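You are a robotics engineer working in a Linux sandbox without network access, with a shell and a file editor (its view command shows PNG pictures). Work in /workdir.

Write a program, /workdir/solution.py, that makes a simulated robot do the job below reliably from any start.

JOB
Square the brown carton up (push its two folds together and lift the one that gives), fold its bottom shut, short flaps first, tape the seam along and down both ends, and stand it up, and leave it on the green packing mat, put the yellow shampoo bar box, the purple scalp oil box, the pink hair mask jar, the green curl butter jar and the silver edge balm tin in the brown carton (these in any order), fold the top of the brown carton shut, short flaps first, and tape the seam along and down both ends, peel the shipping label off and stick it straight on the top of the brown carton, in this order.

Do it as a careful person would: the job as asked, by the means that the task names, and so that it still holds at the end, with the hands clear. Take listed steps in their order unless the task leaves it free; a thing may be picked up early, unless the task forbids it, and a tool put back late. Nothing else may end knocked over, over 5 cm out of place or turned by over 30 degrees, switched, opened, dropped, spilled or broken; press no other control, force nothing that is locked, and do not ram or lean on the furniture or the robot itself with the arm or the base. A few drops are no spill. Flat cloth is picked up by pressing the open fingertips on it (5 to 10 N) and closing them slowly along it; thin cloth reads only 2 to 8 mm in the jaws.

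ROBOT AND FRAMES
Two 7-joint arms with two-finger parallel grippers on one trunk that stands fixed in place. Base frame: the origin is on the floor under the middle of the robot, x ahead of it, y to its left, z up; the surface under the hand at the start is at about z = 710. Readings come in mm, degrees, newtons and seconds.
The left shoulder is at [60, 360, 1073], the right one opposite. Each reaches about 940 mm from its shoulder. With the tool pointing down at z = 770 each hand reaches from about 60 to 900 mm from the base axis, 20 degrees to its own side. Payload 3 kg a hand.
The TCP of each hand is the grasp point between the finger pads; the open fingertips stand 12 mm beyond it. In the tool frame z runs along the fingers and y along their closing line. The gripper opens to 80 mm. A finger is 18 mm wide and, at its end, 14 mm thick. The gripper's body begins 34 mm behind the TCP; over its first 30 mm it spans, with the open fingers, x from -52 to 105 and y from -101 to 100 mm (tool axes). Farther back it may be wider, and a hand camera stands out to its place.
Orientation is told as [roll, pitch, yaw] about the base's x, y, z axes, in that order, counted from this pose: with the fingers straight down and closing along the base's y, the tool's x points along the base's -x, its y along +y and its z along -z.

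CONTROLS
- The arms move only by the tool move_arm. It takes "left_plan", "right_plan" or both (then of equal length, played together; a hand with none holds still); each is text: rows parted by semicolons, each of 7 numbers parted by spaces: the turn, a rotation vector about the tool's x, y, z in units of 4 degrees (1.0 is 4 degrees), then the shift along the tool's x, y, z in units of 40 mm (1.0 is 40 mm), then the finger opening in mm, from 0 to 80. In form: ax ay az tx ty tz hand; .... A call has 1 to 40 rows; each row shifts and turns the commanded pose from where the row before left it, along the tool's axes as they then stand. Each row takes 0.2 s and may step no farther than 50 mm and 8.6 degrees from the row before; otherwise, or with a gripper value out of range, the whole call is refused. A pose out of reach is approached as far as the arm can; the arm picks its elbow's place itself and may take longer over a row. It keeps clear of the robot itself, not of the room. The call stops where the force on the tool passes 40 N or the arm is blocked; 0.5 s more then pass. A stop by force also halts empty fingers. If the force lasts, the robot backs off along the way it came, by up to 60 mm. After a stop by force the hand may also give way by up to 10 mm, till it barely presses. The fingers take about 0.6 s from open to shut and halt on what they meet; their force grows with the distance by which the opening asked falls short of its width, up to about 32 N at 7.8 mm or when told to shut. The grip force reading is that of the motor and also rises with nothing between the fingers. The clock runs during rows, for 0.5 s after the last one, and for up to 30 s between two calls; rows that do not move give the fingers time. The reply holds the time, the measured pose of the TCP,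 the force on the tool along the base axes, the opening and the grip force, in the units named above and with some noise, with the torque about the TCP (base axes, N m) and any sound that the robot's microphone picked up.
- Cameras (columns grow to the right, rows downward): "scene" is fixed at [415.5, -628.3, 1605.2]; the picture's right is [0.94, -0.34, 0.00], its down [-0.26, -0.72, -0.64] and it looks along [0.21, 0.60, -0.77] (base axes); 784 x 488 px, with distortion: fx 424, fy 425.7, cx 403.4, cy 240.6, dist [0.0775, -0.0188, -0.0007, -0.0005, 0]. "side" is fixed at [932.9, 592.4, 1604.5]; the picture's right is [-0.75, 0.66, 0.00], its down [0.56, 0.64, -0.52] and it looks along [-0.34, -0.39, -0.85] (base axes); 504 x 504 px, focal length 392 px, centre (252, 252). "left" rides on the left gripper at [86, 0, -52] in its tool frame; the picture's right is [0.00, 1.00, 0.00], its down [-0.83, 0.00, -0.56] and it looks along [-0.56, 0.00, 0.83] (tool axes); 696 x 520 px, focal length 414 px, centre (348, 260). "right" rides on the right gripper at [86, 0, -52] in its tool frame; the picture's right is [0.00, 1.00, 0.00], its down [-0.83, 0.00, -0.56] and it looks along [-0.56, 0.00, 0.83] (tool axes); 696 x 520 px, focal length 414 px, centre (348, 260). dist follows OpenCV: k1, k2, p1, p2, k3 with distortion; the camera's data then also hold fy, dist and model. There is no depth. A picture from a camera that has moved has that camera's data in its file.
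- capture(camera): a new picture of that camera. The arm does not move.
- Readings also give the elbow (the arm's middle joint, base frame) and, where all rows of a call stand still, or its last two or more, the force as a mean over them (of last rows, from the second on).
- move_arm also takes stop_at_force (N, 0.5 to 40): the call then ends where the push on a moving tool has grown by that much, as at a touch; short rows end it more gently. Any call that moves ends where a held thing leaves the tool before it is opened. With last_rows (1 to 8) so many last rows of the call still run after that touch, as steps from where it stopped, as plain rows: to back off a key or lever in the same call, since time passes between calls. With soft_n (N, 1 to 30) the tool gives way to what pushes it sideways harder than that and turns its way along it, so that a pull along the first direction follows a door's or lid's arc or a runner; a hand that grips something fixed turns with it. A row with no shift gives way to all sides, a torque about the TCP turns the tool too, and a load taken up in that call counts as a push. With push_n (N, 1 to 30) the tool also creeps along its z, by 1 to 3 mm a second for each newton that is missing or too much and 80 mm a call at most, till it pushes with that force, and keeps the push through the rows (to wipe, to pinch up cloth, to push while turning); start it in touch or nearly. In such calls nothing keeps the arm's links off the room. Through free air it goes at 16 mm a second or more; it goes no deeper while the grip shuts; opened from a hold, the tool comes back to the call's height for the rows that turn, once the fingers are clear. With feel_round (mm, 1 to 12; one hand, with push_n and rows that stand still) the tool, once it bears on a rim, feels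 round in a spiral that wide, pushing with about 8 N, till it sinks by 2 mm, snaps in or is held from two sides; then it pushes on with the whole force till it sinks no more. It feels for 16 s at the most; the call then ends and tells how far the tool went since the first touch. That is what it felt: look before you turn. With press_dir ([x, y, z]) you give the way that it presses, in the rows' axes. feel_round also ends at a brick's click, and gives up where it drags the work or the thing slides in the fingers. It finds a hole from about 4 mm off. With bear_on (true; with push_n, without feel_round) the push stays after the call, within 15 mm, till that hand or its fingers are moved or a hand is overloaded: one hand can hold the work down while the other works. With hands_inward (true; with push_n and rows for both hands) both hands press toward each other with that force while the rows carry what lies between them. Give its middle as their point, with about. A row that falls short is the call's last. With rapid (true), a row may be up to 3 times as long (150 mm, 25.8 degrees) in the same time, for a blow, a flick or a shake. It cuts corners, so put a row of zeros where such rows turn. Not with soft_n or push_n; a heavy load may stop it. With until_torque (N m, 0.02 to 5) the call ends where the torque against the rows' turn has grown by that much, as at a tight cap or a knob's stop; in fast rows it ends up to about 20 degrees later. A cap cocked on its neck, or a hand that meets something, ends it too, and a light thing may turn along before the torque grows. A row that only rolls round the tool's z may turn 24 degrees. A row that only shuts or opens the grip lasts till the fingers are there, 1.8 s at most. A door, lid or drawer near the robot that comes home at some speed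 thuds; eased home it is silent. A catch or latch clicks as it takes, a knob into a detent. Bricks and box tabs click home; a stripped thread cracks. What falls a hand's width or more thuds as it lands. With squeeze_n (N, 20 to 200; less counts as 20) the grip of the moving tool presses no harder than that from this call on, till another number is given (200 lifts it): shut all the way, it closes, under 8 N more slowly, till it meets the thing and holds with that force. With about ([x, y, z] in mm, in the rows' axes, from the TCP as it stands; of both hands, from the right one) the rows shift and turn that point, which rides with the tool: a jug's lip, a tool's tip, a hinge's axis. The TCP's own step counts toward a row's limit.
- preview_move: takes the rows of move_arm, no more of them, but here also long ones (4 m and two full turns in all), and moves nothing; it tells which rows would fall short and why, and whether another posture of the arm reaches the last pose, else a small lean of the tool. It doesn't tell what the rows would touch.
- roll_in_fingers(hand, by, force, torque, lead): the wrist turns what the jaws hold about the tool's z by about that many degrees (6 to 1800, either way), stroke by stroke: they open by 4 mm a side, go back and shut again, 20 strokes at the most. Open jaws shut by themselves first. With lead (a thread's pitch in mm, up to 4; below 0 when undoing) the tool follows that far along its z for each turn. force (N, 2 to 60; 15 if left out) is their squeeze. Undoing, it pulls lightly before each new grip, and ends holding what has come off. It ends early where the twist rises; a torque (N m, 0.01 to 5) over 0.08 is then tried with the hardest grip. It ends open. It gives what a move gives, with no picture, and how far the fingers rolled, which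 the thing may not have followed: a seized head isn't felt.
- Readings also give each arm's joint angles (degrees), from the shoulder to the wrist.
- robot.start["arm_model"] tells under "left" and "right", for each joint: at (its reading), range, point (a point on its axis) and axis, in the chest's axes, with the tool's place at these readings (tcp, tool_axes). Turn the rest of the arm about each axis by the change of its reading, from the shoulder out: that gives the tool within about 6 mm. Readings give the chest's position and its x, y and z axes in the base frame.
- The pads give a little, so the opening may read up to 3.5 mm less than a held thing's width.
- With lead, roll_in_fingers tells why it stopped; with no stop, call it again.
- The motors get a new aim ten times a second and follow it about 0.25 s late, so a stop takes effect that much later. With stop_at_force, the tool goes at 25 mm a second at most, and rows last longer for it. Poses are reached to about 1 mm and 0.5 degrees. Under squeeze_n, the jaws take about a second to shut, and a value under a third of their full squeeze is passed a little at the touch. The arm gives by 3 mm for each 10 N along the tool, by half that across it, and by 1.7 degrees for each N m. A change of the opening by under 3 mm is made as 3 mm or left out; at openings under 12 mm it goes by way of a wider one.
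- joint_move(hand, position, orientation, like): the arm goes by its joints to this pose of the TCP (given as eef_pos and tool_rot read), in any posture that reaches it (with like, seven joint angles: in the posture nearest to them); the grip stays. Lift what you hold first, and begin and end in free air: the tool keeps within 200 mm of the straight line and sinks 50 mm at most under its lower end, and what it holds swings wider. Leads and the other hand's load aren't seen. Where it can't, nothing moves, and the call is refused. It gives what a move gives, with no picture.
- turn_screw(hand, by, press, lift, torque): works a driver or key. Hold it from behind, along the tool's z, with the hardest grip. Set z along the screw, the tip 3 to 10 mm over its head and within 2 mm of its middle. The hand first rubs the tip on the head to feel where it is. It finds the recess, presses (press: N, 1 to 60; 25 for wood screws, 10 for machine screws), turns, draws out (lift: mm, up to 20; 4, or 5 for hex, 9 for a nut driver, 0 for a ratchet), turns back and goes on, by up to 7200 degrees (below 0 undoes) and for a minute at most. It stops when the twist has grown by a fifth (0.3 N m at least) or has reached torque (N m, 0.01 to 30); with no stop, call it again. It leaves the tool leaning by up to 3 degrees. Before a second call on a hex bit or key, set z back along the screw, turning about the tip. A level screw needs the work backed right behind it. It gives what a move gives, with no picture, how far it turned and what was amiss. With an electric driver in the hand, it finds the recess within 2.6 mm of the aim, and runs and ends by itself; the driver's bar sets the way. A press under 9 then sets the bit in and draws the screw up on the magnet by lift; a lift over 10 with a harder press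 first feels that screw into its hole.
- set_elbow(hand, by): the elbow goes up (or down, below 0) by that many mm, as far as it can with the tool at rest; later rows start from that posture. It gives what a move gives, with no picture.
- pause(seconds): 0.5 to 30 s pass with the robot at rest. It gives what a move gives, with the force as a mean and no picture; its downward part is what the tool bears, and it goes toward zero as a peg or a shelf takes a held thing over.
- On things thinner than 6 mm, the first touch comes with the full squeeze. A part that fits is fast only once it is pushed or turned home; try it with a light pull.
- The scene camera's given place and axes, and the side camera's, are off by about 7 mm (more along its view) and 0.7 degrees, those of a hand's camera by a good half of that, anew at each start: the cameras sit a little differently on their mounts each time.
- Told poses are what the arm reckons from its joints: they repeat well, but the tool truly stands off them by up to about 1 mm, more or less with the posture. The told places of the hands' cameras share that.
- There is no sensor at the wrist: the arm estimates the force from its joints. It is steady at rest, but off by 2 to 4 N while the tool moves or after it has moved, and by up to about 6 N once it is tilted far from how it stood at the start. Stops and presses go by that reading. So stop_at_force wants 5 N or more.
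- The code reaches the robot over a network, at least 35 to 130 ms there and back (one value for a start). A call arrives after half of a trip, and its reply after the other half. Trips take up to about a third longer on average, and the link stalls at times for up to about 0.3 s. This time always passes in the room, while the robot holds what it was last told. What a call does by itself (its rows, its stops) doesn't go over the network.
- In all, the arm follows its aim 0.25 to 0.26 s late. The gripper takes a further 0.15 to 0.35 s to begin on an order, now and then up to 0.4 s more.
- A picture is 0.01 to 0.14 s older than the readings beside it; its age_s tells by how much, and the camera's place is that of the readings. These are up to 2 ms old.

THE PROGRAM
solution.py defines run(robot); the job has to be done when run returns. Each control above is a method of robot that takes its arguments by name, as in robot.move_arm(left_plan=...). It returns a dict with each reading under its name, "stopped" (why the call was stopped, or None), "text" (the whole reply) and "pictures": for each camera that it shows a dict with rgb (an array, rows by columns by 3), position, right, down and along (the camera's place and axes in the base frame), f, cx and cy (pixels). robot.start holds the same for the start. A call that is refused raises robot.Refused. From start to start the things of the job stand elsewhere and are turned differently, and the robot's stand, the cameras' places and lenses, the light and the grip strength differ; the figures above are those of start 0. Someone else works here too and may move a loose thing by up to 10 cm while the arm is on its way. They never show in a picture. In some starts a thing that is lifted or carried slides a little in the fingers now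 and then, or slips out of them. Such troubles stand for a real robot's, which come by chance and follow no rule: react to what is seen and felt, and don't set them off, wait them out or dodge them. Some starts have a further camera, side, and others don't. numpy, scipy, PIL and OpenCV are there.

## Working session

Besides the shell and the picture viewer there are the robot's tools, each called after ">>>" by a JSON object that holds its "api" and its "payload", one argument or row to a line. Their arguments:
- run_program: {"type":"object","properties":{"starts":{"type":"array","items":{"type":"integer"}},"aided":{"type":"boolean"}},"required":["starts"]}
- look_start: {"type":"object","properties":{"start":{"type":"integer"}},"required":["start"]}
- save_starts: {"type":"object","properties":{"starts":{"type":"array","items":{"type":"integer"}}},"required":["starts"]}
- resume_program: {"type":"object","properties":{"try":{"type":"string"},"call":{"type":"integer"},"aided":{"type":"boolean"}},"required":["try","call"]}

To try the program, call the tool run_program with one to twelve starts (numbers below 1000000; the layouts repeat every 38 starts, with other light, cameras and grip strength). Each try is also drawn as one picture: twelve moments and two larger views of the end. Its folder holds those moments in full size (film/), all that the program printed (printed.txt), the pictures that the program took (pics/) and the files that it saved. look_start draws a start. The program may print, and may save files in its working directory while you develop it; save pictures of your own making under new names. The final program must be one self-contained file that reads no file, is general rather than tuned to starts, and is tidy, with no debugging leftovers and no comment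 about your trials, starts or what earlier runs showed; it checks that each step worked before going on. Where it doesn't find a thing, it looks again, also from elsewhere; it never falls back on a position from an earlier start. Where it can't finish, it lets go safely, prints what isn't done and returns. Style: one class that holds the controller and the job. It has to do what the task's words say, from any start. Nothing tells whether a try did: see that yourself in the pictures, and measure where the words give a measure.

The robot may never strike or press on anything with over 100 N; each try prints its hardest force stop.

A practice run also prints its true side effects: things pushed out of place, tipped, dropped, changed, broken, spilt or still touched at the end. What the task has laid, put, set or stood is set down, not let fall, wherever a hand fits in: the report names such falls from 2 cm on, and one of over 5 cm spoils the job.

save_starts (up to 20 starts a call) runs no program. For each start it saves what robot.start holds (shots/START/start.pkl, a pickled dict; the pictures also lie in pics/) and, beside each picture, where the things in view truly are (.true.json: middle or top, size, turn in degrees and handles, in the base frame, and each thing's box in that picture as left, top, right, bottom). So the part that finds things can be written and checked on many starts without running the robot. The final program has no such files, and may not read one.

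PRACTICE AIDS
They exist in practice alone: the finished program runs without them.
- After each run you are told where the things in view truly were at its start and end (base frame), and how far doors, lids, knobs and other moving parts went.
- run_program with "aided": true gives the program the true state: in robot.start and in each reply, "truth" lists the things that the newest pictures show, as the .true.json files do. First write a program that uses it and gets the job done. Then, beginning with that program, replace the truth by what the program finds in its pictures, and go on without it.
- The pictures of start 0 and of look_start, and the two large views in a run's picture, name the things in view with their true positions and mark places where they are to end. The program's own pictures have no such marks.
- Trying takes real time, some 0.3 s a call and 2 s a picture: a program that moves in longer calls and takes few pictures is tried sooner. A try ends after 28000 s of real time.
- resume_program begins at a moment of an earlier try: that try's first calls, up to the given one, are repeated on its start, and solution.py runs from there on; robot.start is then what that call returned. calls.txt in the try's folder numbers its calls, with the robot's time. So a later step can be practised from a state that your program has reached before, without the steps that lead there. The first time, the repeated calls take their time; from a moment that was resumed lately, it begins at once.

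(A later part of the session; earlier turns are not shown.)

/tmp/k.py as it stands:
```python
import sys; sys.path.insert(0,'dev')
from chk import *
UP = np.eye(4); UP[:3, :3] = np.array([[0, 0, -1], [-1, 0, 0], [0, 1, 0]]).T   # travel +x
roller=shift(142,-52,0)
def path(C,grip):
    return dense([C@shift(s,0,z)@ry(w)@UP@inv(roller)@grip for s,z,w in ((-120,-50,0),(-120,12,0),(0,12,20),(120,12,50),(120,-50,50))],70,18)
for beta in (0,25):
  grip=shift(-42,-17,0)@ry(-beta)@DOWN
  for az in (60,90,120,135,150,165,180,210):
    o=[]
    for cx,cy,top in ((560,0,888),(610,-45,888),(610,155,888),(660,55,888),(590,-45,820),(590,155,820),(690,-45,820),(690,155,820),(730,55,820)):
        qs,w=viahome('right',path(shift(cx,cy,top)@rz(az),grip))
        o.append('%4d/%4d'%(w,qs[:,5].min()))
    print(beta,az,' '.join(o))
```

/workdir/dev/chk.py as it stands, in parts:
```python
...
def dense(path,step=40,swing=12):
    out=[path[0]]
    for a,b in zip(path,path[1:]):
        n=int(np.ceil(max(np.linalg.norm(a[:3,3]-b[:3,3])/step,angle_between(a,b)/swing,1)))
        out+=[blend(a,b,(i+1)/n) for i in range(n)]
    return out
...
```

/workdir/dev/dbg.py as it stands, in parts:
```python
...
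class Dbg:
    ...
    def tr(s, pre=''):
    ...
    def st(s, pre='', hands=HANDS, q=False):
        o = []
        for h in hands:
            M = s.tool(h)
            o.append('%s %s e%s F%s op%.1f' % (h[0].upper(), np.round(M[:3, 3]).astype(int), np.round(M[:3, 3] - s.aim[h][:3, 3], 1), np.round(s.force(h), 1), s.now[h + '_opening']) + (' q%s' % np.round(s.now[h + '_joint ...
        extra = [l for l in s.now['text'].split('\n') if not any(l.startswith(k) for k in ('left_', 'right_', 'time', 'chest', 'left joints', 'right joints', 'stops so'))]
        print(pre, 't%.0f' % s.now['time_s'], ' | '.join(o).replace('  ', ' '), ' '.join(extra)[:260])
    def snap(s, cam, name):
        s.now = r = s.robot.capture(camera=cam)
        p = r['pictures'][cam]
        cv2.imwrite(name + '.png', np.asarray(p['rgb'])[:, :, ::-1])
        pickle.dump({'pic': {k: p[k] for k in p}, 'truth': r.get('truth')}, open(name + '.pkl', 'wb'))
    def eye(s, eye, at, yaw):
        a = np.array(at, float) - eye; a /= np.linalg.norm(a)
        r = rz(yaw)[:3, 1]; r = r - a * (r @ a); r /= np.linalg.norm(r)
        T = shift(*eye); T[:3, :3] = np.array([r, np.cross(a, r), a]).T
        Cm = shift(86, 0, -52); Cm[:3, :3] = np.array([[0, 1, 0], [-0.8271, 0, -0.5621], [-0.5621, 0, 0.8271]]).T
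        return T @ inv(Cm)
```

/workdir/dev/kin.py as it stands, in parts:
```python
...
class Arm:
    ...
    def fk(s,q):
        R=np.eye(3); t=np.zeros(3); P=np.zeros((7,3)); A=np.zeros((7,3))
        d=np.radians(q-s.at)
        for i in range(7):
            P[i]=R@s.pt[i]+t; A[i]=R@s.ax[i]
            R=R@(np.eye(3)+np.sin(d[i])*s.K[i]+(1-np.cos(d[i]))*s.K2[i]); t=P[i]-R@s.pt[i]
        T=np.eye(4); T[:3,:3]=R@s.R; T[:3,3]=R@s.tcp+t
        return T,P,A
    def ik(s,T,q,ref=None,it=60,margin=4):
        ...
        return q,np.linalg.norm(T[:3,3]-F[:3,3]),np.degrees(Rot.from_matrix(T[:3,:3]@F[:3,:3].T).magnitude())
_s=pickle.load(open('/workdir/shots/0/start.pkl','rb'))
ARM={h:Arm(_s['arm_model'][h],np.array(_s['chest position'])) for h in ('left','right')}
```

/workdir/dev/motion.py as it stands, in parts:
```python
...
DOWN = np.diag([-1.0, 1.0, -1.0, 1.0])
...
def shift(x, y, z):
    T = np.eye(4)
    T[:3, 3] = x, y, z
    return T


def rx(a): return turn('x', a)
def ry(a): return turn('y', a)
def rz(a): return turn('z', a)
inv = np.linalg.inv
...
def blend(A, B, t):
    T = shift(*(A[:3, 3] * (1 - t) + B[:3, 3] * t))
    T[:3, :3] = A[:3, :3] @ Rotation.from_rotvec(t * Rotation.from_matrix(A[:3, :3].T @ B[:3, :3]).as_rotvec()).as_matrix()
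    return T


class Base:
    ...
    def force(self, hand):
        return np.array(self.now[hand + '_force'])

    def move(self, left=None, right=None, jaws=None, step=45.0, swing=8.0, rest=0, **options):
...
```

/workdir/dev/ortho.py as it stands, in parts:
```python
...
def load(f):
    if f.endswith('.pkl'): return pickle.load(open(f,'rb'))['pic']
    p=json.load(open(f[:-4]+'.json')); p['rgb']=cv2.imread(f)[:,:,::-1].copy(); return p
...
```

```bash
cd /workdir; python3 - <<'EOF'
s=open('dev/kin.py').read()
a=s.index('    def ik('); b=s.index('_s=pickle')
s=s[:a]+'''    def ik(s,T,q,ref=None,it=60,margin=3):
        q=np.array(q,float); mid=(s.lo+s.hi)/2; half=(s.hi-s.lo)/2
        for k in range(it):
            F,P,A=s.fk(q)
            e=np.r_[(T[:3,3]-F[:3,3])/300,Rot.from_matrix(T[:3,:3]@F[:3,:3].T).as_rotvec()]
            J=np.vstack([np.cross(A,F[:3,3]-P).T/300,A.T])
            n=np.linalg.norm(e)
            if n>0.3: e*=0.3/n
            u=(q-mid)/half
            g=-(u**9*0.12+u*0.01)
            g[3]+=0.04*max(0,(60-q[3])/30)
            if ref is not None: g=g+np.radians(ref-q)*0.05
            free=np.ones(7)
            for _ in range(3):
                Jf=J*free
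                Ji=Jf.T@np.linalg.inv(Jf@Jf.T+(2e-4+0.05*min(n,.3))*np.eye(6))
                N=np.eye(7)-np.linalg.pinv(Jf,1e-6)@Jf
                dq=Ji@e+N@(g*free)*(k<it-6)
                dq*=min(1,0.2/(np.abs(dq).max()+1e-9))
                qn=q+np.degrees(dq); bad=((qn<s.lo+margin)|(qn>s.hi-margin))&(free>0)
                if not bad.any(): break
                free[bad]=0
            q=np.clip(q+np.degrees(dq)*free,s.lo+margin,s.hi-margin)
            if n<1e-3 and np.abs(dq).max()<2e-3: break
        F,P,A=s.fk(q)
        return q,np.linalg.norm(T[:3,3]-F[:3,3]),np.degrees(Rot.from_matrix(T[:3,:3]@F[:3,:3].T).magnitude())
'''+s[b:]
open('dev/kin.py','w').write(s)
EOF
sed -i 's/qs\[:,5\].min()/qs[:,3].min()/' /tmp/k.py; time python3 /tmp/k.py
```

```text
0 60    0/  26    0/  38  154/  33  102/  19    0/  40  152/  19   57/  29  208/  18  157/  16
0 90  165/ 122  159/ 119  179/  37  117/  38   63/ 103  196/  75   65/  85  402/  13  148/  55
0 120  105/ 100  101/ 105   70/  86   66/  70   45/ 127   48/  87   34/ 111   68/  66   34/  86
0 135  113/ 126   65/ 119   60/  77   57/ 100   18/ 122   45/ 102   17/ 100   45/  78   27/  80
0 150   39/ 117   21/ 109   40/  89   18/  89    0/ 111   16/  92    0/  87    8/  64    0/  65
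0 165    0/ 105    0/  95    0/  76    0/  74    0/  98    0/  79    0/  69    0/  31    0/  24
0 180    0/  91    0/  80    0/  54    0/  48    0/  83    0/  59    0/  35   52/  28   56/  33
0 210    0/  51  324/  13   81/  34  267/  20  341/  12   70/  21   91/  32  202/  10  195/  17
25 60   63/  20   56/  19  212/  30  160/  19   50/  19  204/  28  111/  18  259/  19  207/  32
25 90  156/  76  124/  70  250/  47  192/  50  130/  74  248/  48  139/  56  280/  40  220/  41
25 120   18/  83    0/  95   88/  48   29/  56    0/  95   93/  54    0/  82  107/  37   41/  41
25 135    0/ 115    0/ 113    1/  55    0/  93    0/ 117    0/  57   21/  95    8/  36    0/  76
25 150    0/ 112   18/ 105    0/  85    0/  86   38/ 109    0/  88   42/  85   20/  62   25/  64
25 165   23/ 102   16/  93   13/  73   30/  71   36/  98   34/  78    0/  70   38/  30   31/  29
25 180    0/  89    0/  78    0/  49    0/  42    0/  85    7/  60    0/  42  285/   9  369/  17
25 210    0/  51   14/  30  350/  19  330/   9    0/  44   63/  33   80/  33  277/   9  144/  17
real	0m7.814s
user	0m7.978s
sys	0m0.032s
```

```bash
cd /workdir; cat > dev/aik.py <<'EOF'
import numpy as np
LO={'left':np.array([-164,-99,-164,6,-164,-33,-209.]),'right':np.array([-164,-99,-164,6,-164,-33,-119.])}
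HI={'left':np.array([164,99,164,174,164,179,119.]),'right':np.array([164,99,164,174,164,179,209.])}
SH={'left':np.array([60,360,1073.2]),'right':np.array([60,-360,1073.2])}
def dot(a,b): return (a*b).sum(-1)
def ang(a,b,n): return np.degrees(np.arctan2(dot(np.cross(a,b),n),dot(a,b)))
def aik(h,T,step=3,lo7=None):
    q7=np.arange(LO[h][6],HI[h][6],step); c,s=np.cos(np.radians(q7))[:,None],np.sin(np.radians(q7))[:,None]
    x,y,z=T[:3,0],T[:3,1],T[:3,2]
    e=-c*x-s*y; a6=-s*x+c*y
    W=T[:3,3]-207*z-88*e; d=SH[h]-W; L=np.linalg.norm(d,axis=1); d=d/L[:,None]
    A,B=326.6,392.8
    with np.errstate(invalid='ignore'):
        gam=np.arccos((B*B+L*L-A*A)/(2*B*L))+np.arctan2(82.5,384)
        q4=np.pi-np.arccos((A*A+B*B-L*L)/(2*A*B))+np.arctan2(82.5,384)+np.arctan2(82.5,316)
        p,r=-d@z,-dot(d,e); base=np.arctan2(r,p); off=np.arccos(np.cos(gam)/np.hypot(p,r))
    out=[]
    for sg in (1,-1):
        q6=(base+sg*off+np.pi/2)%(2*np.pi)-np.pi/2
        f=np.cos(q6)[:,None]*z+np.sin(q6)[:,None]*e
        a4=np.cross(f,d); a4/=np.linalg.norm(a4,axis=1)[:,None]
        q5=ang(a4,a6,-f)
        u=np.cos(q4)[:,None]*f-np.sin(q4)[:,None]*np.cross(a4,f)
        for s2 in (1,-1):
            q2=s2*np.arccos(u[:,2]); q1=-np.arctan2(s2*u[:,1],s2*u[:,0])
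            a2=np.c_[np.sin(q1),np.cos(q1),0*q1]
            out.append(np.c_[np.degrees(q1),np.degrees(q2),ang(a2,a4,-u),np.degrees(q4),q5,np.degrees(q6),q7])
    Q=np.vstack(out); Q=Q[~np.isnan(Q).any(1)]
    lo=LO[h].copy(); lo[3]=27
    m=np.minimum(Q-lo,HI[h]-Q).min(1)
    return Q[m>0],m[m>0]
def best(h,path,jump=30,ok=None):
    """max-min joint margin over continuous branches; returns margin, q list"""
    prev=None; hist=[]
    for T in path:
        Q,m=aik(h,T)
        k=(np.abs(Q[:,0])<100)&(np.abs(Q[:,2])<110) if len(Q) else np.zeros(0,bool)
        if ok is not None and len(Q): k&=ok(Q)
        Q,m=Q[k],m[k]
        if not len(Q): return -1-len(hist),None
        if prev is None: sc=m; arg=None
        else:
            D=np.abs(Q[:,None]-prev[0][None]); D[:,:,[0,2]]*=0.6; D=D.max(2)
            S=np.where(D<jump,np.minimum(prev[1][None],m[:,None])-D*1e-3+1e-3*(prev[1][None]+m[:,None]),-99)
            arg=S.argmax(1); sc=S.max(1)
            if sc.max()<-5: return -1-len(hist),None
        prev=(Q,sc); hist.append((Q,arg))
    i=prev[1].argmax(); val=prev[1][i]; qs=[]
    for Q,arg in hist[::-1]:
        qs.append(Q[i]); i=arg[i] if arg is not None else 0
    return val,np.array(qs[::-1])
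EOF
cat > /tmp/k.py <<'EOF'
import sys; sys.path.insert(0,'dev')
from chk import *; from aik import *
print(ARM['right'].lo,ARM['right'].hi,ARM['right'].at)
for h in ('left','right'):
  T=shift(600,0,900)@rx(30)@rz(40)@DOWN
  Q,m=aik(h,T); i=m.argmax(); print(Q[i], np.abs(ARM[h].fk(Q[i])[0]-T).max())
EOF
python3 /tmp/k.py
```

```text
[-164.  -99. -164.    6. -164.  -33. -209.] [164.  99. 164. 174. 164. 179. 119.] [ 30.94   3.31   4.85 131.37  -0.37  45.4   36.03]
[ 74.75722557  51.32040366 -47.20016754  84.77700201  11.09599529  74.57690325  70.        ] 0.03873180993923597
[-65.6239318   32.67123704  39.60394369 110.92521332 -69.36431076  48.54630419  58.        ] 719.9791700342062
```

```bash
cd /workdir; cat >> dev/aik.py <<'EOF'
def rd(h,q): return q*np.array([-1,1,-1,1,-1,1,-1]) if h=='right' else q
EOF
cat > /tmp/k.py <<'EOF'
import sys; sys.path.insert(0,'dev')
from chk import *; from aik import *
h='right';T=shift(600,0,900)@rx(30)@rz(40)@DOWN
Q,m=aik(h,T); i=m.argmax(); print(np.abs(ARM[h].fk(rd(h,Q[i]))[0]-T).max())
UP = np.eye(4); UP[:3, :3] = np.array([[0, 0, -1], [-1, 0, 0], [0, 1, 0]]).T   # travel +x
roller=shift(142,-52,0)
def path(C,grip):
    return dense([C@shift(s,0,z)@ry(w)@UP@inv(roller)@grip for s,z,w in ((-120,-50,0),(-120,12,0),(0,12,20),(120,12,50),(120,-50,50))],50,12)
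cases=((560,0,888),(610,-45,888),(610,155,888),(660,55,888),(590,-45,820),(590,155,820),(690,-45,820),(690,155,820),(730,55,820))
print(cases)
for beta in (0,25):
  grip=shift(-42,-17,0)@ry(-beta)@DOWN
  for az in (60,90,105,120,135,150,165,180,210):
    o=[]
    for cx,cy,top in cases:
        v,qs=best('right',path(shift(cx,cy,top)@rz(az),grip))
        o.append('%4d'%v+('(%4d)'%qs[:,4].mean() if v>0 else '      '))
    print(beta,az,' '.join(o))
EOF
time python3 /tmp/k.py
```

```text
0.1013866094124296
((560, 0, 888), (610, -45, 888), (610, 155, 888), (660, 55, 888), (590, -45, 820), (590, 155, 820), (690, -45, 820), (690, 155, 820), (730, 55, 820))
0 60    0( 120)   14(  76)   -9        -10         14(  94)   -9        -11         -8         -9      
0 90   23( 121)   12( 128)  -12         26( 120)   15( 127)  -12         10( 127)  -10        -12      
0 105   -1         -1         14( 127)   -1         -2         16( 126)   -2        -12         -3      
0 120   -2         -5         -1         -1         -5         -2         -6         -2         -4      
0 135   -7         -8         -5         -7         -9         -5        -10         -7         -9      
0 150  -11        -12         -9        -12          4(-134)  -10         13(-126)  -12          8(-131)
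0 165   15(-119)   24(-113)    8(-128)   24(-119)   24(-111)   10(-127)   35(-107)   10(-129)    6(-122)
0 180   19( -96)   15( -81)   30(-115)   24(-109)   14( -86)   34(-114)   12(-117)   -1         -1      
0 210   27( -66)   -1         -1         -1         -1         -1         -1         -1         -1      
25 60  -11        -11         -8         -9        -11         -8        -10         -7         -8      
25 90   27( 114)   29(  98)  -10        -12         20( 118)  -11         19( 103)   -9        -11      
25 105   20( 118)   19( 118)  -12         25( 114)    8( 127)  -12         11( 126)  -11         17( 100)
25 120   22( 122)   26( 125)   25( 113)   27( 117)   14( 132)   13( 121)   20( 130)   20( 120)   24( 124)
25 135   26( 129)   23( 126)   36( 117)   29( 121)   12( 140)   22( 126)   10( 147)   26( 118)   19( 119)
25 150   16( 120)    6( 119)   24( 115)   10( 118)    2( 128)   14( 127)  -11          1( 118)  -11      
25 165  -14        -14        -11        -14        -12        -10          3(-107)  -12        -13      
25 180   12(-112)  -12          6( -94)   19( -82)   15( -98)    0(-105)   19( -71)   -1         -1      
25 210   12( -61)   -1         -1         -1         18( -68)   -1         -1         -1         -1      
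real	0m1.876s
user	0m2.008s
sys	0m0.068s
```

```bash
cd /workdir; cat > /tmp/m.py <<'EOF'
import pickle,json,glob,numpy as np
for s in range(38):
    d={}
    for f in glob.glob('shots/%d/pics/*.true.json'%s):
        j=json.load(open(f))
        for t in (j if isinstance(j,list) else j['things']): d[t['name']]=t
    m=d.get('green packing mat'); m=np.array((m.get('top') or m.get('centre'))[:2]) if m else None
    def rel(n):
        t=d.get(n); 
        return '    ?     ' if not t or m is None else '%4d,%4d '%tuple(np.array((t.get('centre') or t.get('top'))[:2])-m)
    print('%2d'%s,m,rel('brown carton'),'%4d'%d['brown carton']['yaw'] if 'brown carton' in d else '?','|',*[rel(n) for n in ('yellow shampoo bar box','purple scalp oil box','pink hair mask jar','green curl butter jar','silver edge balm tin','red tape gun','shipping label')],sep='')
EOF
python3 /tmp/m.py
cat > /tmp/k.py <<'EOF'
import sys; sys.path.insert(0,'dev')
from chk import *; from aik import *
def hand(side,eps,half,al):  # pose relative to grip axis point
    return ry(al)@shift(0,side*(half+12),0)@rx(-side*(90-eps))@rz(-90*side)@DOWN
for half,z0,z1 in ((108,820,857),(78,840,840)):
 for eps in (25,35,45):
  for a0 in (-45,-30):
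    o=[]
    for cx,cy in ((580,-45),(580,155),(660,55),(690,-45),(690,155),(730,55)):
        r=[]
        for h,side in (('left',1),('right',-1)):
            p=[shift(cx,cy,z)@hand(side,eps,half,a) for z,a in ((z0,a0),(z0+70,a0+22),(z0+90,a0+45),(z1+30,a0+68),(z1,a0+90))]
            v,qs=best(h,dense(p,50,12)); r.append('%3d'%v)
        o.append('/'.join(r))
    print(half,eps,a0,'  '.join(o))
EOF
python3 /tmp/k.py
```

```text
 0[660.  55.]  15,  68  -85|  27, 434   69, 329  -68, 286 -257, 277  260, 156  -40,-305   46,-472 
 1[760. 155.] -63,  88 -147|-175, 364   32, 389  121, 295 -106, 458   22, 253     ?     -109,-453 
 2[610. 105.]  27,  61  -97| 157, 367   19, 324 -233,  30  -73, 449 -266, 211  -55,-297    1,-463 
 3[610. 105.]  15,  31  -84|  40, 370  129, 240 -121, 274  145, 390   14, 248    5,-299  -58,-472 
 4[610. -45.]-107,  11 -174|-111, 378  143, 329   76, 435 -150, 280    5, 255  -12,-303  -99,-474 
 5[660.  55.]    ?     ?|  13, 284 -285, 256 -106, 351   20, 446  119, 266     ?       58,-458 
 6[610.   5.]-123, -79  135|-200, 306  150, 345  103, 244   11, 445  -76, 422  -44,-280 -107,-451 
 7[710. 105.]    ?     ?|-100, 310   26, 310 -242, 185 -123, 455  183, 311     ?      -48,-446 
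 8[610. 155.]-127,  54 -114|-207, 279  110, 291  -26, 454 -153, 425  163,  69   21,-293 -103,-446 
 9[660. 105.]  25,  49  -89|   4, 315   13, 465  -88, 284 -280, 168  234, 398  117,-302  -42,-469 
10[610.   5.] -12,  15 -108|  32, 388   76, 283  -35, 294 -199, 165 -215,  72     ?       52,-469 
11[710. 155.]  12,  21 -116| -53, 381  114, 312 -193, -24 -250, 112    3, 292     ?      -69,-472 
12[610.   5.]    ?     ?| -12, 270  214, 296  114, 402 -121, 451 -269, 169     ?      -16,-451 
13[610. 105.] -15,  26  -77|-142, 401  -25, 424  -71, 302 -193, 106  103, 256   19,-295  -20,-452 
14[660.  55.]  -7, -55  162|-146, 237 -267, 300 -165, 417  240, 383  217, 175   19,-295   -2,-459 
15[610.  55.]   3,  47 -161|-175, 240  103, 356 -219, 335 -171, 451  -17, 309     ?       24,-451 
16[660.  55.] -23,  73  -90|  45, 238  201, 279 -225,   8  -48, 301 -236, 128   19,-295 -134,-464 
17[610.   5.]  -8, -38 -149| 231, 335   99, 393 -114, 438 -147, 323   -1, 300  -24,-293 -109,-441 
18[660.  55.]  14,   0  152| -76, 388  196, 355 -243, 171   -3, 274   90, 411   23,-281   75,-456 
19[610.   5.]-103, -11  167|-232, 311  130, 244  114, 314  -68, 343  220, 307   18,-295   14,-437 
20[710. 105.]    ?     ?| -33, 447  192, 386  142, 260  -47, 258 -128, 299   33,-309 -149,-469 
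21[610. -45.]    ?     ?|  21, 266  120, 257 -117, 312  110, 373 -244,  95   58,-306   12,-462 
22[610.   5.]  31,  53  -90| 239, 309  124, 367 -268, 186 -117, 416   45, 251     ?      -65,-454 
23[660. 155.]  12,  26 -110|  -7, 465  124, 295  -85, 269    3, 274 -206, -60   86,-292  -86,-462 
24[610.   5.]  36,  45  -93| -83, 243  -67, 445 -109, 352 -253, 229   74, 260     ?      -45,-461 
25[610.   5.] -33,  64  -94|  -4, 285  230, 316 -230,  66 -239, 294   42, 407  -17,-288   -3,-445 
26[660. 105.] -27,  15  -78|  -6, 440  194, 286 -212, 143 -160, 291  -12, 320    0,-305  -85,-453 
27[660. 155.] -16,  13  -92|-159, 414  135, 378 -192, -72 -220, 242   21, 328     ?      -68,-450 
28[660.  55.] -36,  66  -99|  83, 388   21, 269 -191, 242 -122, 372 -201, 114    9,-294 -181,-459 
29[660.   5.] -19,  43  -82|  -6, 441   32, 275 -155, 443 -215, 243 -292, 226   33,-299  -48,-445 
30[610. -45.]    ?     ?|-271, 147   38, 292 -123, 437  184, 355    4, 440  -41,-290 -145,-452 
31[660.  55.]  -8,  16 -171|  83, 341  194, 330 -252, 203 -105, 400  129, 237     ?       32,-450 
32[610.   5.]  -4,  14  -91|  68, 321  -98, 312 -182, -61 -209, 271  -55, 478  -42,-322   59,-479 
33[610.  55.]-133,  52   -6| -40, 303   87, 327 -167, 267   -6, 442 -100, 394     ?     -119,-448 
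34[610.  55.]  33,  62  -89| -59, 290  224, 308  -87, 381   68, 311 -219, 122  -28,-302 -134,-459 
35[610.   5.]-128, -70  170| -22, 464  233, 374 -232, 188 -154, 372  -34, 256   24,-298   83,-459 
36[610. 105.] -64,  28  -87|  63, 336  -46, 323 -164, 266  -18, 463  106, 249  -75,-291   25,-456 
37[660.   5.] -76,-135 -162|   0, 368  149, 380 -257, 191   52, 277  -50, 277   23,-299   11,-449 
108 25 -45  21/ 22   27/ 19   25/ 25   27/ 27   30/ 26   27/ 28
108 25 -30  33/ 34   39/ 32   37/ 37   39/ 38   39/ 35   32/ 30
108 35 -45  21/ 22   26/ 18   25/ 25   27/ 27   30/ 26   29/ 22
108 35 -30  34/ 34   39/ 34   39/ 40   35/ 36   34/ 26   17/ 11
108 45 -45  19/ 22   23/ 15   25/ 24   26/ 27   29/ 15   24/ 16
108 45 -30  36/ 37   36/ 35   39/ 36   23/ 27   23/ -9   -9/ -9
78 25 -45  22/ 23   27/ 21   27/ 25   27/ 28   30/ 28   30/ 30
78 25 -30  34/ 34   39/ 34   39/ 39   36/ 38   37/ 29   29/ 26
78 35 -45  21/ 23   25/ 19   27/ 25   27/ 28   30/ 28   30/ 26
78 35 -30  36/ 37   38/ 35   40/ 38   31/ 34   33/ 18   14/ -9
78 45 -45  20/ 22   24/ 16   27/ 25   27/ 28   30/ 19   22/  1
78 45 -30  38/ 38   36/ 37   37/ 33   16/ 24   24/ -9   -9/ -8
```

```bash
cd /workdir; cat > dev/e14.py <<'EOF'
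class X(Base, Dbg):
    def flip(b, K, half, grip, rise, end):
        def hand(side, gap, a):
            return ry(a - 40) @ shift(0, side * (half + 15 + gap), 0) @ rx(-side * 55) @ rz(-90 * side) @ DOWN
        def both(P, gap, a): return [P @ hand(s, gap, a) for s in (1, -1)]
        P = K @ shift(grip[0], 0, grip[1])
        b.move(*both(shift(0, 0, 130) @ P, 50, 20), jaws={'left': 50, 'right': 50}); b.st('above', q=True)
        b.move(*both(P, 25, 0)); b.st('beside', q=True)
        for gap in (2, -1, -3, -4):
            b.move(*both(P, gap, 0), step=10); b.st('gap %d' % gap)
        b.tr()
        path = []
        for a, z in rise:
            t = a / 90
            c = blend(K, end, t); c[2, 3] = 712 + z
            path.append(both(c @ ry(a) @ shift(grip[0], 0, grip[1]) @ ry(-a), -4, a))
        b.move([p[0] for p in path], [p[1] for p in path], step=25); b.st('turned', q=True); b.tr()
        for k in range(5):
            b.move(shift(0, 0, -2.5) @ b.aim['left'], shift(0, 0, -2.5) @ b.aim['right']); b.st('down'); b.tr()
            if b.force('left')[2] + b.force('right')[2] > 4 and k > 1: break
        b.move(end @ shift(0, 30, 0) @ inv(end) @ b.aim['left'], end @ shift(0, -30, 0) @ inv(end) @ b.aim['right'], step=10); b.st('free'); b.tr()

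def run(robot):
    b = X(robot)
    b.move(shift(0, 40, 80) @ b.aim['left'], shift(0, -20, 80) @ b.aim['right'])
    K = shift(676, 112, 712 + 78.5) @ rz(5) @ shift(0, -4, 0)
    end = shift(650, 55, 0)
    b.flip(K, 108.5, (-10, 25), ((0, 90), (15, 125), (30, 150), (45, 158), (60, 160), (75, 152), (90, 133)), end)
    b.snap('scene', 'c0'); b.snap('left', 'l0'); b.snap('right', 'r0'); b.snap('side', 's0')
    print([t for t in b.now['truth'] if 'carton' in t['name']])
EOF
cat dev/motion.py dev/dbg.py dev/e14.py > solution.py
```

```text
(no output)
```

>>> {"api": "resume_program", "payload": {
  "try": "011_start0",
  "call": 38,
  "aided": true
}}

```text
start 0: the program ran to its end; ended at 71 s after 18 calls; force stops 0; side effects: pk carton left top is still touched; picture: runs/017_start0/film.png
truly, at the start (base frame, mm): brown carton middle [675.0, 123.0, 714.0], turned -85.0 degrees; green packing mat top [660.0, 55.0, 712.0], turned -90.0 degrees; yellow shampoo bar box middle [687.0, 489.0, 725.0], turned -23.0 degrees; brown carton inside top [631.0, 119.0, 790.0], turned -85.0 degrees; purple scalp oil box middle [729.0, 384.0, 727.0], turned -65.0 degrees; pink hair mask jar middle [592.0, 341.0, 731.0], turned 34.0 degrees; green curl butter jar middle [403.0, 332.0, 731.0], turned 111.0 degrees; silver edge balm tin middle [920.0, 211.0, 724.0], turned 70.0 degrees; shipping label middle [706.0, -417.0, 785.0], turned -95.0 degrees; brown carton back bottom flap middle [600.0, -34.0, 723.0], turned to 0.0 degrees (shut 90.0, open 0.0); brown carton right bottom flap middle [607.0, -64.0, 716.0], turned to -0.0 degrees (shut 90.0, open 0.0); brown carton back wall middle [689.0, -26.0, 723.0], turned to 178.0 degrees (shut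 90.0, open 0.0); brown carton front bottom flap middle [586.0, 115.0, 714.0], turned to 0.0 degrees (shut 90.0, open 0.0); brown carton right wall middle [692.0, -56.0, 716.0], turned to 2.0 degrees (shut 90.0, open 0.0); brown carton left bottom flap middle [588.0, 146.0, 720.0], turned to 0.0 degrees (shut 90.0, open 0.0); red tape gun middle [620.0, -250.0, 739.0], turned 0.0 degrees
truly, at the end (base frame, mm): brown carton middle [638.0, 164.0, 714.0], turned -83.0 degrees; green packing mat top [660.0, 55.0, 712.0], turned -90.0 degrees; yellow shampoo bar box middle [687.0, 489.0, 725.0], turned -23.0 degrees; brown carton inside top [593.0, 159.0, 790.0], turned -83.0 degrees; purple scalp oil box middle [729.0, 384.0, 727.0], turned -65.0 degrees; pink hair mask jar middle [592.0, 341.0, 731.0], turned 34.0 degrees; green curl butter jar middle [403.0, 332.0, 731.0], turned 111.0 degrees; silver edge balm tin middle [920.0, 211.0, 724.0], turned 70.0 degrees; shipping label middle [706.0, -417.0, 785.0], turned -95.0 degrees; brown carton left top flap middle [715.0, 229.0, 772.0], turned to 0.1 degrees (shut 90.0, open 0.0); brown carton left wall middle [631.0, 219.0, 772.0], turned to 46.8 degrees (shut 90.0, open 0.0); brown carton right wall middle [656.0, 7.0, 769.0], turned to 46.8 degrees (shut 90.0, open 0.0); brown carton front top flap middle [726.0, 174.0, 714.0], turned to 0.8 degrees (shut 90.0, open 0.0); brown carton back wall middle [649.0, 62.0, 827.0], turned to 133.2 degrees (shut 90.0, open 0.0); brown carton back top flap middle [738.0, 73.0, 827.0], turned to 0.0 degrees (shut 90.0, open 0.0); brown carton left bottom flap middle [547.0, 209.0, 772.0], turned to 0.0 degrees (shut 90.0, open 0.0)
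truly, parts that move: brown carton back bottom flap turns from 90 (shut) to 0 (open) degrees: 0 at the start, 0 to 0.2 on the way, 0.2 at the end; brown carton right bottom flap turns from 90 (shut) to 0 (open) degrees: -0 at the start, -0 to -0 on the way, -0 at the end; brown carton back wall turns from 90 (shut) to 0 (open) degrees: 178 at the start, 92.1 to 178 on the way, 133.2 at the end; brown carton front bottom flap turns from 90 (shut) to 0 (open) degrees: 0 at the start, 0 to 0 on the way, 0 at the end; brown carton right wall turns from 90 (shut) to 0 (open) degrees: 2 at the start, 2 to 87.9 on the way, 46.8 at the end; brown carton left bottom flap turns from 90 (shut) to 0 (open) degrees: 0 at the start, 0 to 0 on the way, 0 at the end; brown carton left wall turns from 90 (shut) to 0 (open) degrees: 87 at the start, 38.5 to 87.9 on the way, 46.8 at the end; brown carton left top flap turns from 90 (shut) to 0 (open) degrees: 0 at the start, 0 to 0.1 on the way, 0.1 at the end
1 lw=40.9 rbf=-0.0 rtf=-0.0 rw=40.9
down t68 L [675 175 846] e[0.2 0.4 1. ] F[2.3 1.7 0.1] op50.1 | R [675 -65 845] e[ 0.2 -0.4 0. ] F[-1.1 0.3 -0.3] op49.8 
   T  C[638.0, 164.0, 714.0] y-84.0 t0 bbf=0.2 btf=0.0 bw=140.7 ftf=0.8 lbf=0.0 ltf=0.1 lw=39.3 rbf=-0.0 rtf=-0.0 rw=39.3
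down t69 L [675 174 843] e[ 0.2 -0.  0.8] F[2.6 1.6 0.3] op50.1 | R [676 -66 843] e[ 1.1 -1.1 0.5] F[-1.3 -0.6 -0.6] op49.8 
   T  C[637.0, 164.0, 714.0] y-83.0 t0 bbf=0.2 btf=0.0 bw=141.5 ftf=0.8 lbf=0.0 ltf=0.1 lw=38.5 rbf=-0.0 rtf=-0.0 rw=38.5
free t70 L [676 205 843] e[1. 0.4 0.9] F[ 2.1 1.1 -0.7] op50.1 | R [676 -94 843] e[1. 0.1 0.3] F[-0.9 0.7 0.4] op50.1 
   T  C[638.0, 164.0, 714.0] y-83.0 t0 G[620.0, -250.0, 739.0] y0.0 t0 btf=0.0 bw=133.2 ftf=0.8 lbf=0.0 ltf=0.1 lw=46.8 rbf=-0.0 rtf=-0.0 rw=46.8
[{'name': 'brown carton', 'centre': [638.0, 164.0, 714.0], 'size': [210.0, 101.0, 4.0], 'yaw': -83.0, 'tilt': 0, 'foot_top_z': [712.0, 716.0]}, {'name': 'brown carton inside', 'top': [593.0, 159.0, 790.0], 'size': [198.0, 138.0], 'yaw': -83.0}, {'name': 'brown carton left top flap', 'centre': [715.0, 229.0, 772.0], 'handles': [[745.0, 232.0, 772.0]], 'moves': 'turns', 'axis': [-0.08, 0.68, -0.73], 'pivot': [678.0, 224.0, 772.0], 'now': 0.1, 'shut_open': [90.0, 0.0]}, {'name': 'brown carton left wall', 'centre': [631.0, 219.0, 772.0], 'moves': 'turns', 'axis': [-0.99, -0.12, 0.0], 'pivot': [637.0, 166.0, 825.0], 'now': 46.8, 'shut_open': [90.0, 0.0]}, {'name': 'brown carton right wall', 'centre': [656.0, 7.0, 769.0], 'moves': 'turns', 'axis': [-0.99, -0.12, 0.0], 'pivot': [650.0, 60.0, 715.0], 'now': 46.8, 'shut_open': [90.0, 0.0]}, {'name': 'brown carton front top flap', 'centre': [726.0, 174.0, 714.0], 'handles': [[755.0, 178.0, 715.0]], 'moves': 'turns', 'axis': [0.12, -0.99, 0.0], 'pivot': [688.0, 170.0, 714.0], 'now': 0.8, 'shut_open': [90.0, 0.0]}, {'name': 'brown carton back wall', 'centre': [649.0, 62.0, 827.0], 'moves': 'turns', 'axis': [-0.99, -0.12, 0.0], 'pivot': [662.0, -42.0, 825.0], 'now': 133.2, 'shut_open': [90.0, 0.0]}, {'name': 'brown carton back top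 flap', 'centre': [738.0, 73.0, 827.0], 'handles': [[767.0, 76.0, 827.0]], 'moves': 'turns', 'axis': [-0.12, 0.99, 0.0], 'pivot': [700.0, 68.0, 827.0], 'now': 0.0, 'shut_open': [90.0, 0.0]}, {'name': 'brown carton left bottom flap', 'centre': [547.0, 209.0, 772.0], 'handles': [[519.0, 189.0, 789.0]], 'moves': 'turns', 'axis': [0.08, -0.68, 0.73], 'pivot': [585.0, 213.0, 772.0], 'now': 0.0, 'shut_open': [90.0, 0.0]}]
```

```bash
cd /workdir; cut -c1-330 runs/017_start0/printed.txt | head -12
```

```text
above t57 L [652 280 947] e[ 0.5 -0.4 1.4] F[-0.5 1.7 -0.1] op50.1 q[ -67  41  69 126  39  29 -137] | R [682 -66 945] e[ 0.2 -0.1 -0.1] F[-1.3 0.3 -0.6] op50.1 q[ -25  39  49 110  54  30 -139] 
beside t58 L [654 254 816] e[ 0.1 -0.7 0.3] F[-0.3 0.8 1. ] op50.1 q[ -64  74  67 126  36  3 -172] | R [680 -42 815] e[ 0.3 -1.2 -0.5] F[-0.4 -1.3 0.4] op50.1 q[ -30  70  62 105  63  6 -186] 
gap 2 t59 L [656 232 816] e[ 0.2 -0.3 0.5] F[0.9 3.1 0.3] op50.1 | R [678 -18 815] e[ 0.5 -0.1 -0.4] F[-1.8 -2.6 0.5] op50.1 
gap -1 t60 L [656 230 816] e[0.6 0.6 0.2] F[0.8 5.4 0.8] op50.1 | R [678 -16 815] e[ 0.7 -1. -0.4] F[-1.9 -4.9 0. ] op50.1 
gap -3 t61 L [656 230 816] e[0.5 2.5 0.3] F[0.6 7.8 1. ] op50.1 | R [678 -16 815] e[ 0.8 -3. -0.7] F[-1.1 -7.6 -0.7] op50.1 
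gap -4 t62 L [656 230 816] e[0.2 3.3 0.4] F[0.5 9.1 0.9] op50.1 | R [678 -16 815] e[ 1.1 -4.1 -0.2] F[-0.7 -7.5 -0.9] op50.1 
   T  C[673.0, 111.0, 714.0] y-83.0 t0 bbf=0.0 btf=0.0 bw=92.2 fbf=0.0 lbf=0.0 ltf=0.0 lw=87.8 rbf=-0.0 rtf=-0.0 rw=87.8
turned t65 L [675 175 855] e[0.1 0.3 0.3] F[0.9 2. 0. ] op50.1 q[-25 61 37 81 28 80 -71] | R [675 -65 855] e[ 0.3 -0.1 0.1] F[-1.6 -0.4 0.3] op50.1 q[ -9 60 28 77 40 77 -71] 
   T  C[641.0, 156.0, 714.0] y-84.0 t0 bbf=0.2 btf=0.0 bw=135.6 ftf=0.8 lbf=0.0 ltf=0.1 lw=44.4 rbf=-0.0 rtf=-0.0 rw=44.4
down t66 L [675 175 853] e[0.2 0.1 0.4] F[ 2.1 1.4 -0.5] op50.1 | R [676 -65 853] e[ 0.6 -0.7 0.5] F[ 0. -2.7 0.3] op49.8 
   T  C[640.0, 157.0, 714.0] y-84.0 t0 bbf=0.2 btf=0.0 bw=136.6 ftf=0.8 lbf=0.0 ltf=0.1 lw=43.4 rbf=-0.0 rtf=-0.0 rw=43.4
down t67 L [675 175 851] e[0.3 0.4 0.7] F[ 3.5 1.6 -0.1] op50.1 | R [676 -65 850] e[ 0.5 -0.6 -0.2] F[-1.3 -2.1 -0.1] op49.8 
```

```bash
cd /workdir; ls runs/017_start0/film; cd runs/017_start0/film; python3 - <<'EOF'
from PIL import Image
import glob
fs=sorted(glob.glob('*.png'))[3:9]
ims=[Image.open(f) for f in fs]; print(ims[0].size)
w,h=ims[0].size
W=Image.new('RGB',(1500,900))
for i,im in enumerate(ims): W.paste(im.crop((int(w*.42),int(h*.1),int(w*.75),int(h*.6))).resize((500,450),Image.LANCZOS),((i%3)*500,(i//3)*450))
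W.save('/workdir/v/a.png')
EOF
```

```text
00_53s.png
01_53s.png
02_53s.png
03_59s.png
04_59s.png
05_65s.png
06_65s.png
07_70s.png
08_70s.png
09_70s.png
10_70s.png
11_71s.png
(640, 400)
```

View /workdir/v/a.png

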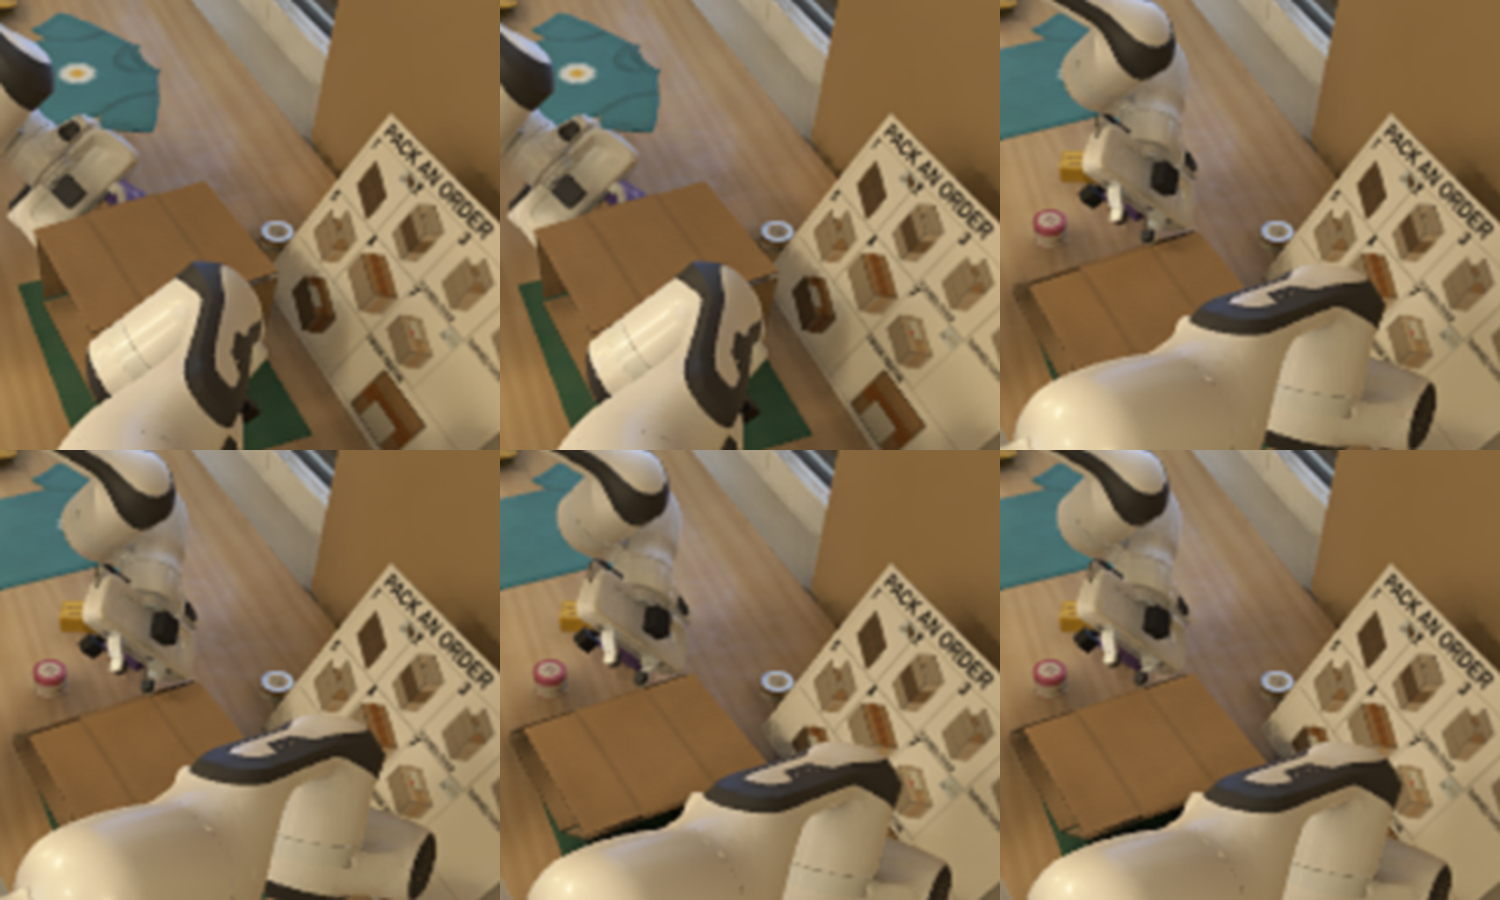

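```bash
cd /workdir; cat runs/017_start0/calls.txt | sed -n 38,48p; cat > dev/e15.py <<'EOF'
class X(Base, Dbg):
    def flip(b, K, half, grip, rise, end):
        def hand(side, gap, a):
            return ry(a - 40) @ shift(0, side * (half + 15 + gap), 0) @ rx(-side * 55) @ rz(-90 * side) @ DOWN
        def both(P, gap, a): return [P @ hand(s, gap, a) for s in (1, -1)]
        P = K @ shift(grip[0], 0, grip[1])
        b.move(*both(shift(0, 0, 130) @ P, 50, 20), jaws={'left': 50, 'right': 50})
        b.move(*both(P, 25, 0))
        b.move(*both(P, -4, 0), step=6); b.st('gap')
        b.tr()
        for a, z in rise:
            t = a / 90
            c = blend(K, end, t); c[2, 3] = 712 + z
            b.move(*both(c @ ry(a) @ shift(grip[0], 0, grip[1]) @ ry(-a), -4, a), step=10, swing=3); b.st('a%d' % a); b.tr()
        for k in range(5):
            b.move(shift(0, 0, -2.5) @ b.aim['left'], shift(0, 0, -2.5) @ b.aim['right']); b.st('down')
            if b.force('left')[2] + b.force('right')[2] > 4 and k > 1: break
        b.move(end @ shift(0, 30, 0) @ inv(end) @ b.aim['left'], end @ shift(0, -30, 0) @ inv(end) @ b.aim['right'], step=10); b.st('free'); b.tr()

def run(robot):
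    b = X(robot)
    b.move(shift(0, 40, 80) @ b.aim['left'], shift(0, -20, 80) @ b.aim['right'])
    K = shift(676, 112, 712 + 78.5) @ rz(5) @ shift(0, -4, 0)
    end = shift(650, 55, 0)
    b.flip(K, 108.5, (-10, 25), ((0, 90), (15, 125), (30, 150), (45, 158), (60, 160), (75, 152), (90, 133)), end)
EOF
cat dev/motion.py dev/dbg.py dev/e15.py > solution.py
```

```text
38 53.1 s capture
39 54.4 s move_arm
40 56.7 s move_arm
41 58.0 s move_arm
42 59.3 s move_arm
43 60.1 s move_arm
44 61.0 s move_arm
45 61.8 s move_arm
46 65.0 s move_arm
47 65.8 s move_arm
48 66.7 s move_arm
```

>>> {"api": "resume_program", "payload": {
  "try": "011_start0",
  "call": 38,
  "aided": true
}}

```text
start 0: the program ran to its end; ended at 77 s after 17 calls; force stops 0; side effects: pk carton left top is still touched; picture: runs/018_start0/film.png
truly, at the start (base frame, mm): brown carton middle [675.0, 123.0, 714.0], turned -85.0 degrees; green packing mat top [660.0, 55.0, 712.0], turned -90.0 degrees; yellow shampoo bar box middle [687.0, 489.0, 725.0], turned -23.0 degrees; brown carton inside top [631.0, 119.0, 790.0], turned -85.0 degrees; purple scalp oil box middle [729.0, 384.0, 727.0], turned -65.0 degrees; pink hair mask jar middle [592.0, 341.0, 731.0], turned 34.0 degrees; green curl butter jar middle [403.0, 332.0, 731.0], turned 111.0 degrees; silver edge balm tin middle [920.0, 211.0, 724.0], turned 70.0 degrees; shipping label middle [706.0, -417.0, 785.0], turned -95.0 degrees; brown carton back bottom flap middle [600.0, -34.0, 723.0], turned to 0.0 degrees (shut 90.0, open 0.0); brown carton right bottom flap middle [607.0, -64.0, 716.0], turned to -0.0 degrees (shut 90.0, open 0.0); brown carton back wall middle [689.0, -26.0, 723.0], turned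 to 178.0 degrees (shut 90.0, open 0.0); brown carton front bottom flap middle [586.0, 115.0, 714.0], turned to 0.0 degrees (shut 90.0, open 0.0); brown carton right wall middle [692.0, -56.0, 716.0], turned to 2.0 degrees (shut 90.0, open 0.0); brown carton left bottom flap middle [588.0, 146.0, 720.0], turned to 0.0 degrees (shut 90.0, open 0.0); red tape gun middle [620.0, -250.0, 739.0], turned 0.0 degrees
truly, at the end (base frame, mm): brown carton middle [655.0, 165.0, 714.0], turned -78.0 degrees; green packing mat top [660.0, 55.0, 712.0], turned -90.0 degrees; yellow shampoo bar box middle [687.0, 489.0, 725.0], turned -23.0 degrees; brown carton inside top [611.0, 156.0, 790.0], turned -78.0 degrees; purple scalp oil box middle [729.0, 384.0, 727.0], turned -65.0 degrees; pink hair mask jar middle [592.0, 341.0, 731.0], turned 34.0 degrees; green curl butter jar middle [403.0, 332.0, 731.0], turned 111.0 degrees; silver edge balm tin middle [920.0, 211.0, 724.0], turned 70.0 degrees; shipping label middle [706.0, -417.0, 785.0], turned -95.0 degrees; brown carton left wall middle [644.0, 218.0, 771.0], turned to 45.6 degrees (shut 90.0, open 0.0); brown carton left top flap middle [727.0, 234.0, 770.0], turned to 1.6 degrees (shut 90.0, open 0.0); brown carton right wall middle [686.0, 9.0, 768.0], turned to 45.6 degrees (shut 90.0, open 0.0); brown carton left bottom flap middle [561.0, 201.0, 771.0], turned to 0.0 degrees (shut 90.0, open 0.0); brown carton right bottom flap middle [603.0, -8.0, 768.0], turned to -0.0 degrees (shut 90.0, open 0.0); brown carton back wall middle [676.0, 62.0, 825.0], turned to 134.4 degrees (shut 90.0, open 0.0); brown carton front top flap middle [742.0, 183.0, 714.0], turned to 0.5 degrees (shut 90.0, open 0.0)
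truly, parts that move: brown carton back bottom flap turns from 90 (shut) to 0 (open) degrees: 0 at the start, 0 to 0.1 on the way, 0.1 at the end; brown carton right bottom flap turns from 90 (shut) to 0 (open) degrees: -0 at the start, -0 to -0 on the way, -0 at the end; brown carton back wall turns from 90 (shut) to 0 (open) degrees: 178 at the start, 92.1 to 178 on the way, 134.4 at the end; brown carton front bottom flap turns from 90 (shut) to 0 (open) degrees: 0 at the start, 0 to 0 on the way, 0 at the end; brown carton right wall turns from 90 (shut) to 0 (open) degrees: 2 at the start, 2 to 87.9 on the way, 45.6 at the end; brown carton left bottom flap turns from 90 (shut) to 0 (open) degrees: 0 at the start, 0 to 0 on the way, 0 at the end; brown carton left wall turns from 90 (shut) to 0 (open) degrees: 87 at the start, 36.9 to 87.9 on the way, 45.6 at the end; brown carton left top flap turns from 90 (shut) to 0 (open) degrees: 0 at the start, 0 to 1.6 on the way, 1.6 at the end
 -4. -1.5] F[ 0. -7.3 -0.7] op50.1 
   T  C[673.0, 111.0, 714.0] y-83.0 t0 bbf=0.0 btf=0.0 bw=92.1 fbf=0.0 lbf=0.0 ltf=0.0 lw=87.9 rbf=-0.0 rtf=-0.0 rw=87.9
a15 t63 L [661 221 864] e[ 0.9 3. -0.2] F[-0.2 7. -0.5] op50.1 | R [679 -24 863] e[ 1.4 -3.7 -0.9] F[-0.9 -5.4 -1.2] op50.1 
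   T  C[672.0, 111.0, 718.0] y-84.0 t2 bbf=0.0 btf=0.0 bw=97.1 ftf=0.0 lbf=0.0 ltf=0.0 lw=82.9 rbf=-0.0 rtf=-0.0 rw=82.9
a30 t64 L [665 211 889] e[ 0.7 1. -0.1] F[ 0.5 5.7 -1. ] op50.1 | R [679 -31 887] e[ 1.1 -2.6 -1.5] F[ 0.1 -4.5 -0.9] op50.1 
   T  C[649.0, 117.0, 740.0] y-84.0 t10 bbf=0.0 btf=0.0 bw=105.2 ftf=0.1 lbf=0.0 ltf=0.0 lw=74.8 rbf=-0.0 rtf=-0.0 rw=74.8
a45 t66 L [670 203 895] e[1. 1.3 0.4] F[ 1.5 7.2 -0.1] op50.1 | R [681 -40 893] e[ 1.6 -2.8 -1.4] F[ 0.1 -5.9 -2.6] op50.1 
   T  C[632.0, 117.0, 754.0] y-84.0 t17 bbf=0.0 btf=0.0 bw=107.7 lbf=0.0 ltf=0.0 lw=72.3 rbf=-0.0 rtf=-0.0 rw=72.3
a60 t68 L [673 192 893] e[ 0.7 -0.5 -0.3] F[1.2 1.5 0.3] op50.1 | R [679 -46 894] e[ 0.2 -0.1 0.3] F[-1.9 0.8 -1.1] op50.1 
   T  C[671.0, 109.0, 714.0] y-74.0 t0 bbf=0.1 btf=0.1 bw=106.6 ftf=0.7 lbf=0.0 ltf=0.0 lw=73.4 rbf=-0.0 rtf=-0.0 rw=73.4
a75 t70 L [675 184 879] e[ 1.1 0.1 -0.7] F[2. 3.9 1.8] op49.8 | R [679 -57 880] e[ 0.9 -2.  0.4] F[ 0.2 -2.4 -0.1] op49.8 
   T  C[667.0, 117.0, 714.0] y-75.0 t0 bbf=0.1 btf=0.1 bw=114.9 ftf=0.7 lbf=0.0 ltf=0.0 lw=65.1 rbf=-0.0 rtf=-0.0 rw=65.1
a90 t72 L [675 174 855] e[ 0.2 -0.4 0. ] F[ 2.6 3.4 -0.5] op50.1 | R [676 -65 855] e[ 1. -0.5 -0.2] F[-0.5 -0.4 0.9] op49.8 
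   T  C[654.0, 156.0, 714.0] y-77.0 t0 bbf=0.1 btf=0.1 bw=137.0 ftf=0.7 lbf=0.0 ltf=0.6 lw=43.0 rbf=-0.0 rtf=-0.0 rw=43.0
down t73 L [675 174 853] e[ 0.2 -0.8 0.3] F[2.4 2.4 0.2] op50.1 | R [676 -66 853] e[ 1.1 -1.3 0.4] F[-2.5 -1.4 0. ] op49.8 
down t74 L [676 174 850] e[ 0.5 -0.5 0.3] F[1.8 1.8 0.2] op50.1 | R [675 -65 850] e[ 0.1 -0.7 -0.2] F[-2.4 -1.1 -1.3] op49.8 
down t74 L [676 174 848] e[ 0.7 -0.7 0.4] F[1.9 1.9 1.6] op50.1 | R [675 -66 848] e[ 0.4 -1.4 0.2] F[-1.5 -2.1 -1.1] op49.8 
down t75 L [676 174 846] e[ 0.5 -0.4 0.7] F[1.8 1.9 0.2] op50.1 | R [675 -65 845] e[ 0. -0.6 0. ] F[-2.6 -0.3 -0.5] op49.8 
down t76 L [676 174 843] e[ 0.9 -0.3 0.5] F[2.6 2.8 1. ] op50.1 | R [676 -66 842] e[ 1.3 -1.5 0. ] F[-1.4 -0.7 -0.9] op49.8 
free t77 L [676 204 843] e[ 1. -0.  0.4] F[ 2.  0.6 -0.1] op50.1 | R [676 -95 843] e[ 1.1 -0.7 0.2] F[-3.  0.6 -2.4] op50.1 
   T  C[655.0, 165.0, 714.0] y-78.0 t0 bbf=0.1 btf=0.1 bw=134.5 ftf=0.5 lbf=0.0 ltf=1.6 lw=45.5 rbf=-0.0 rtf=-0.0 rw=45.5
```

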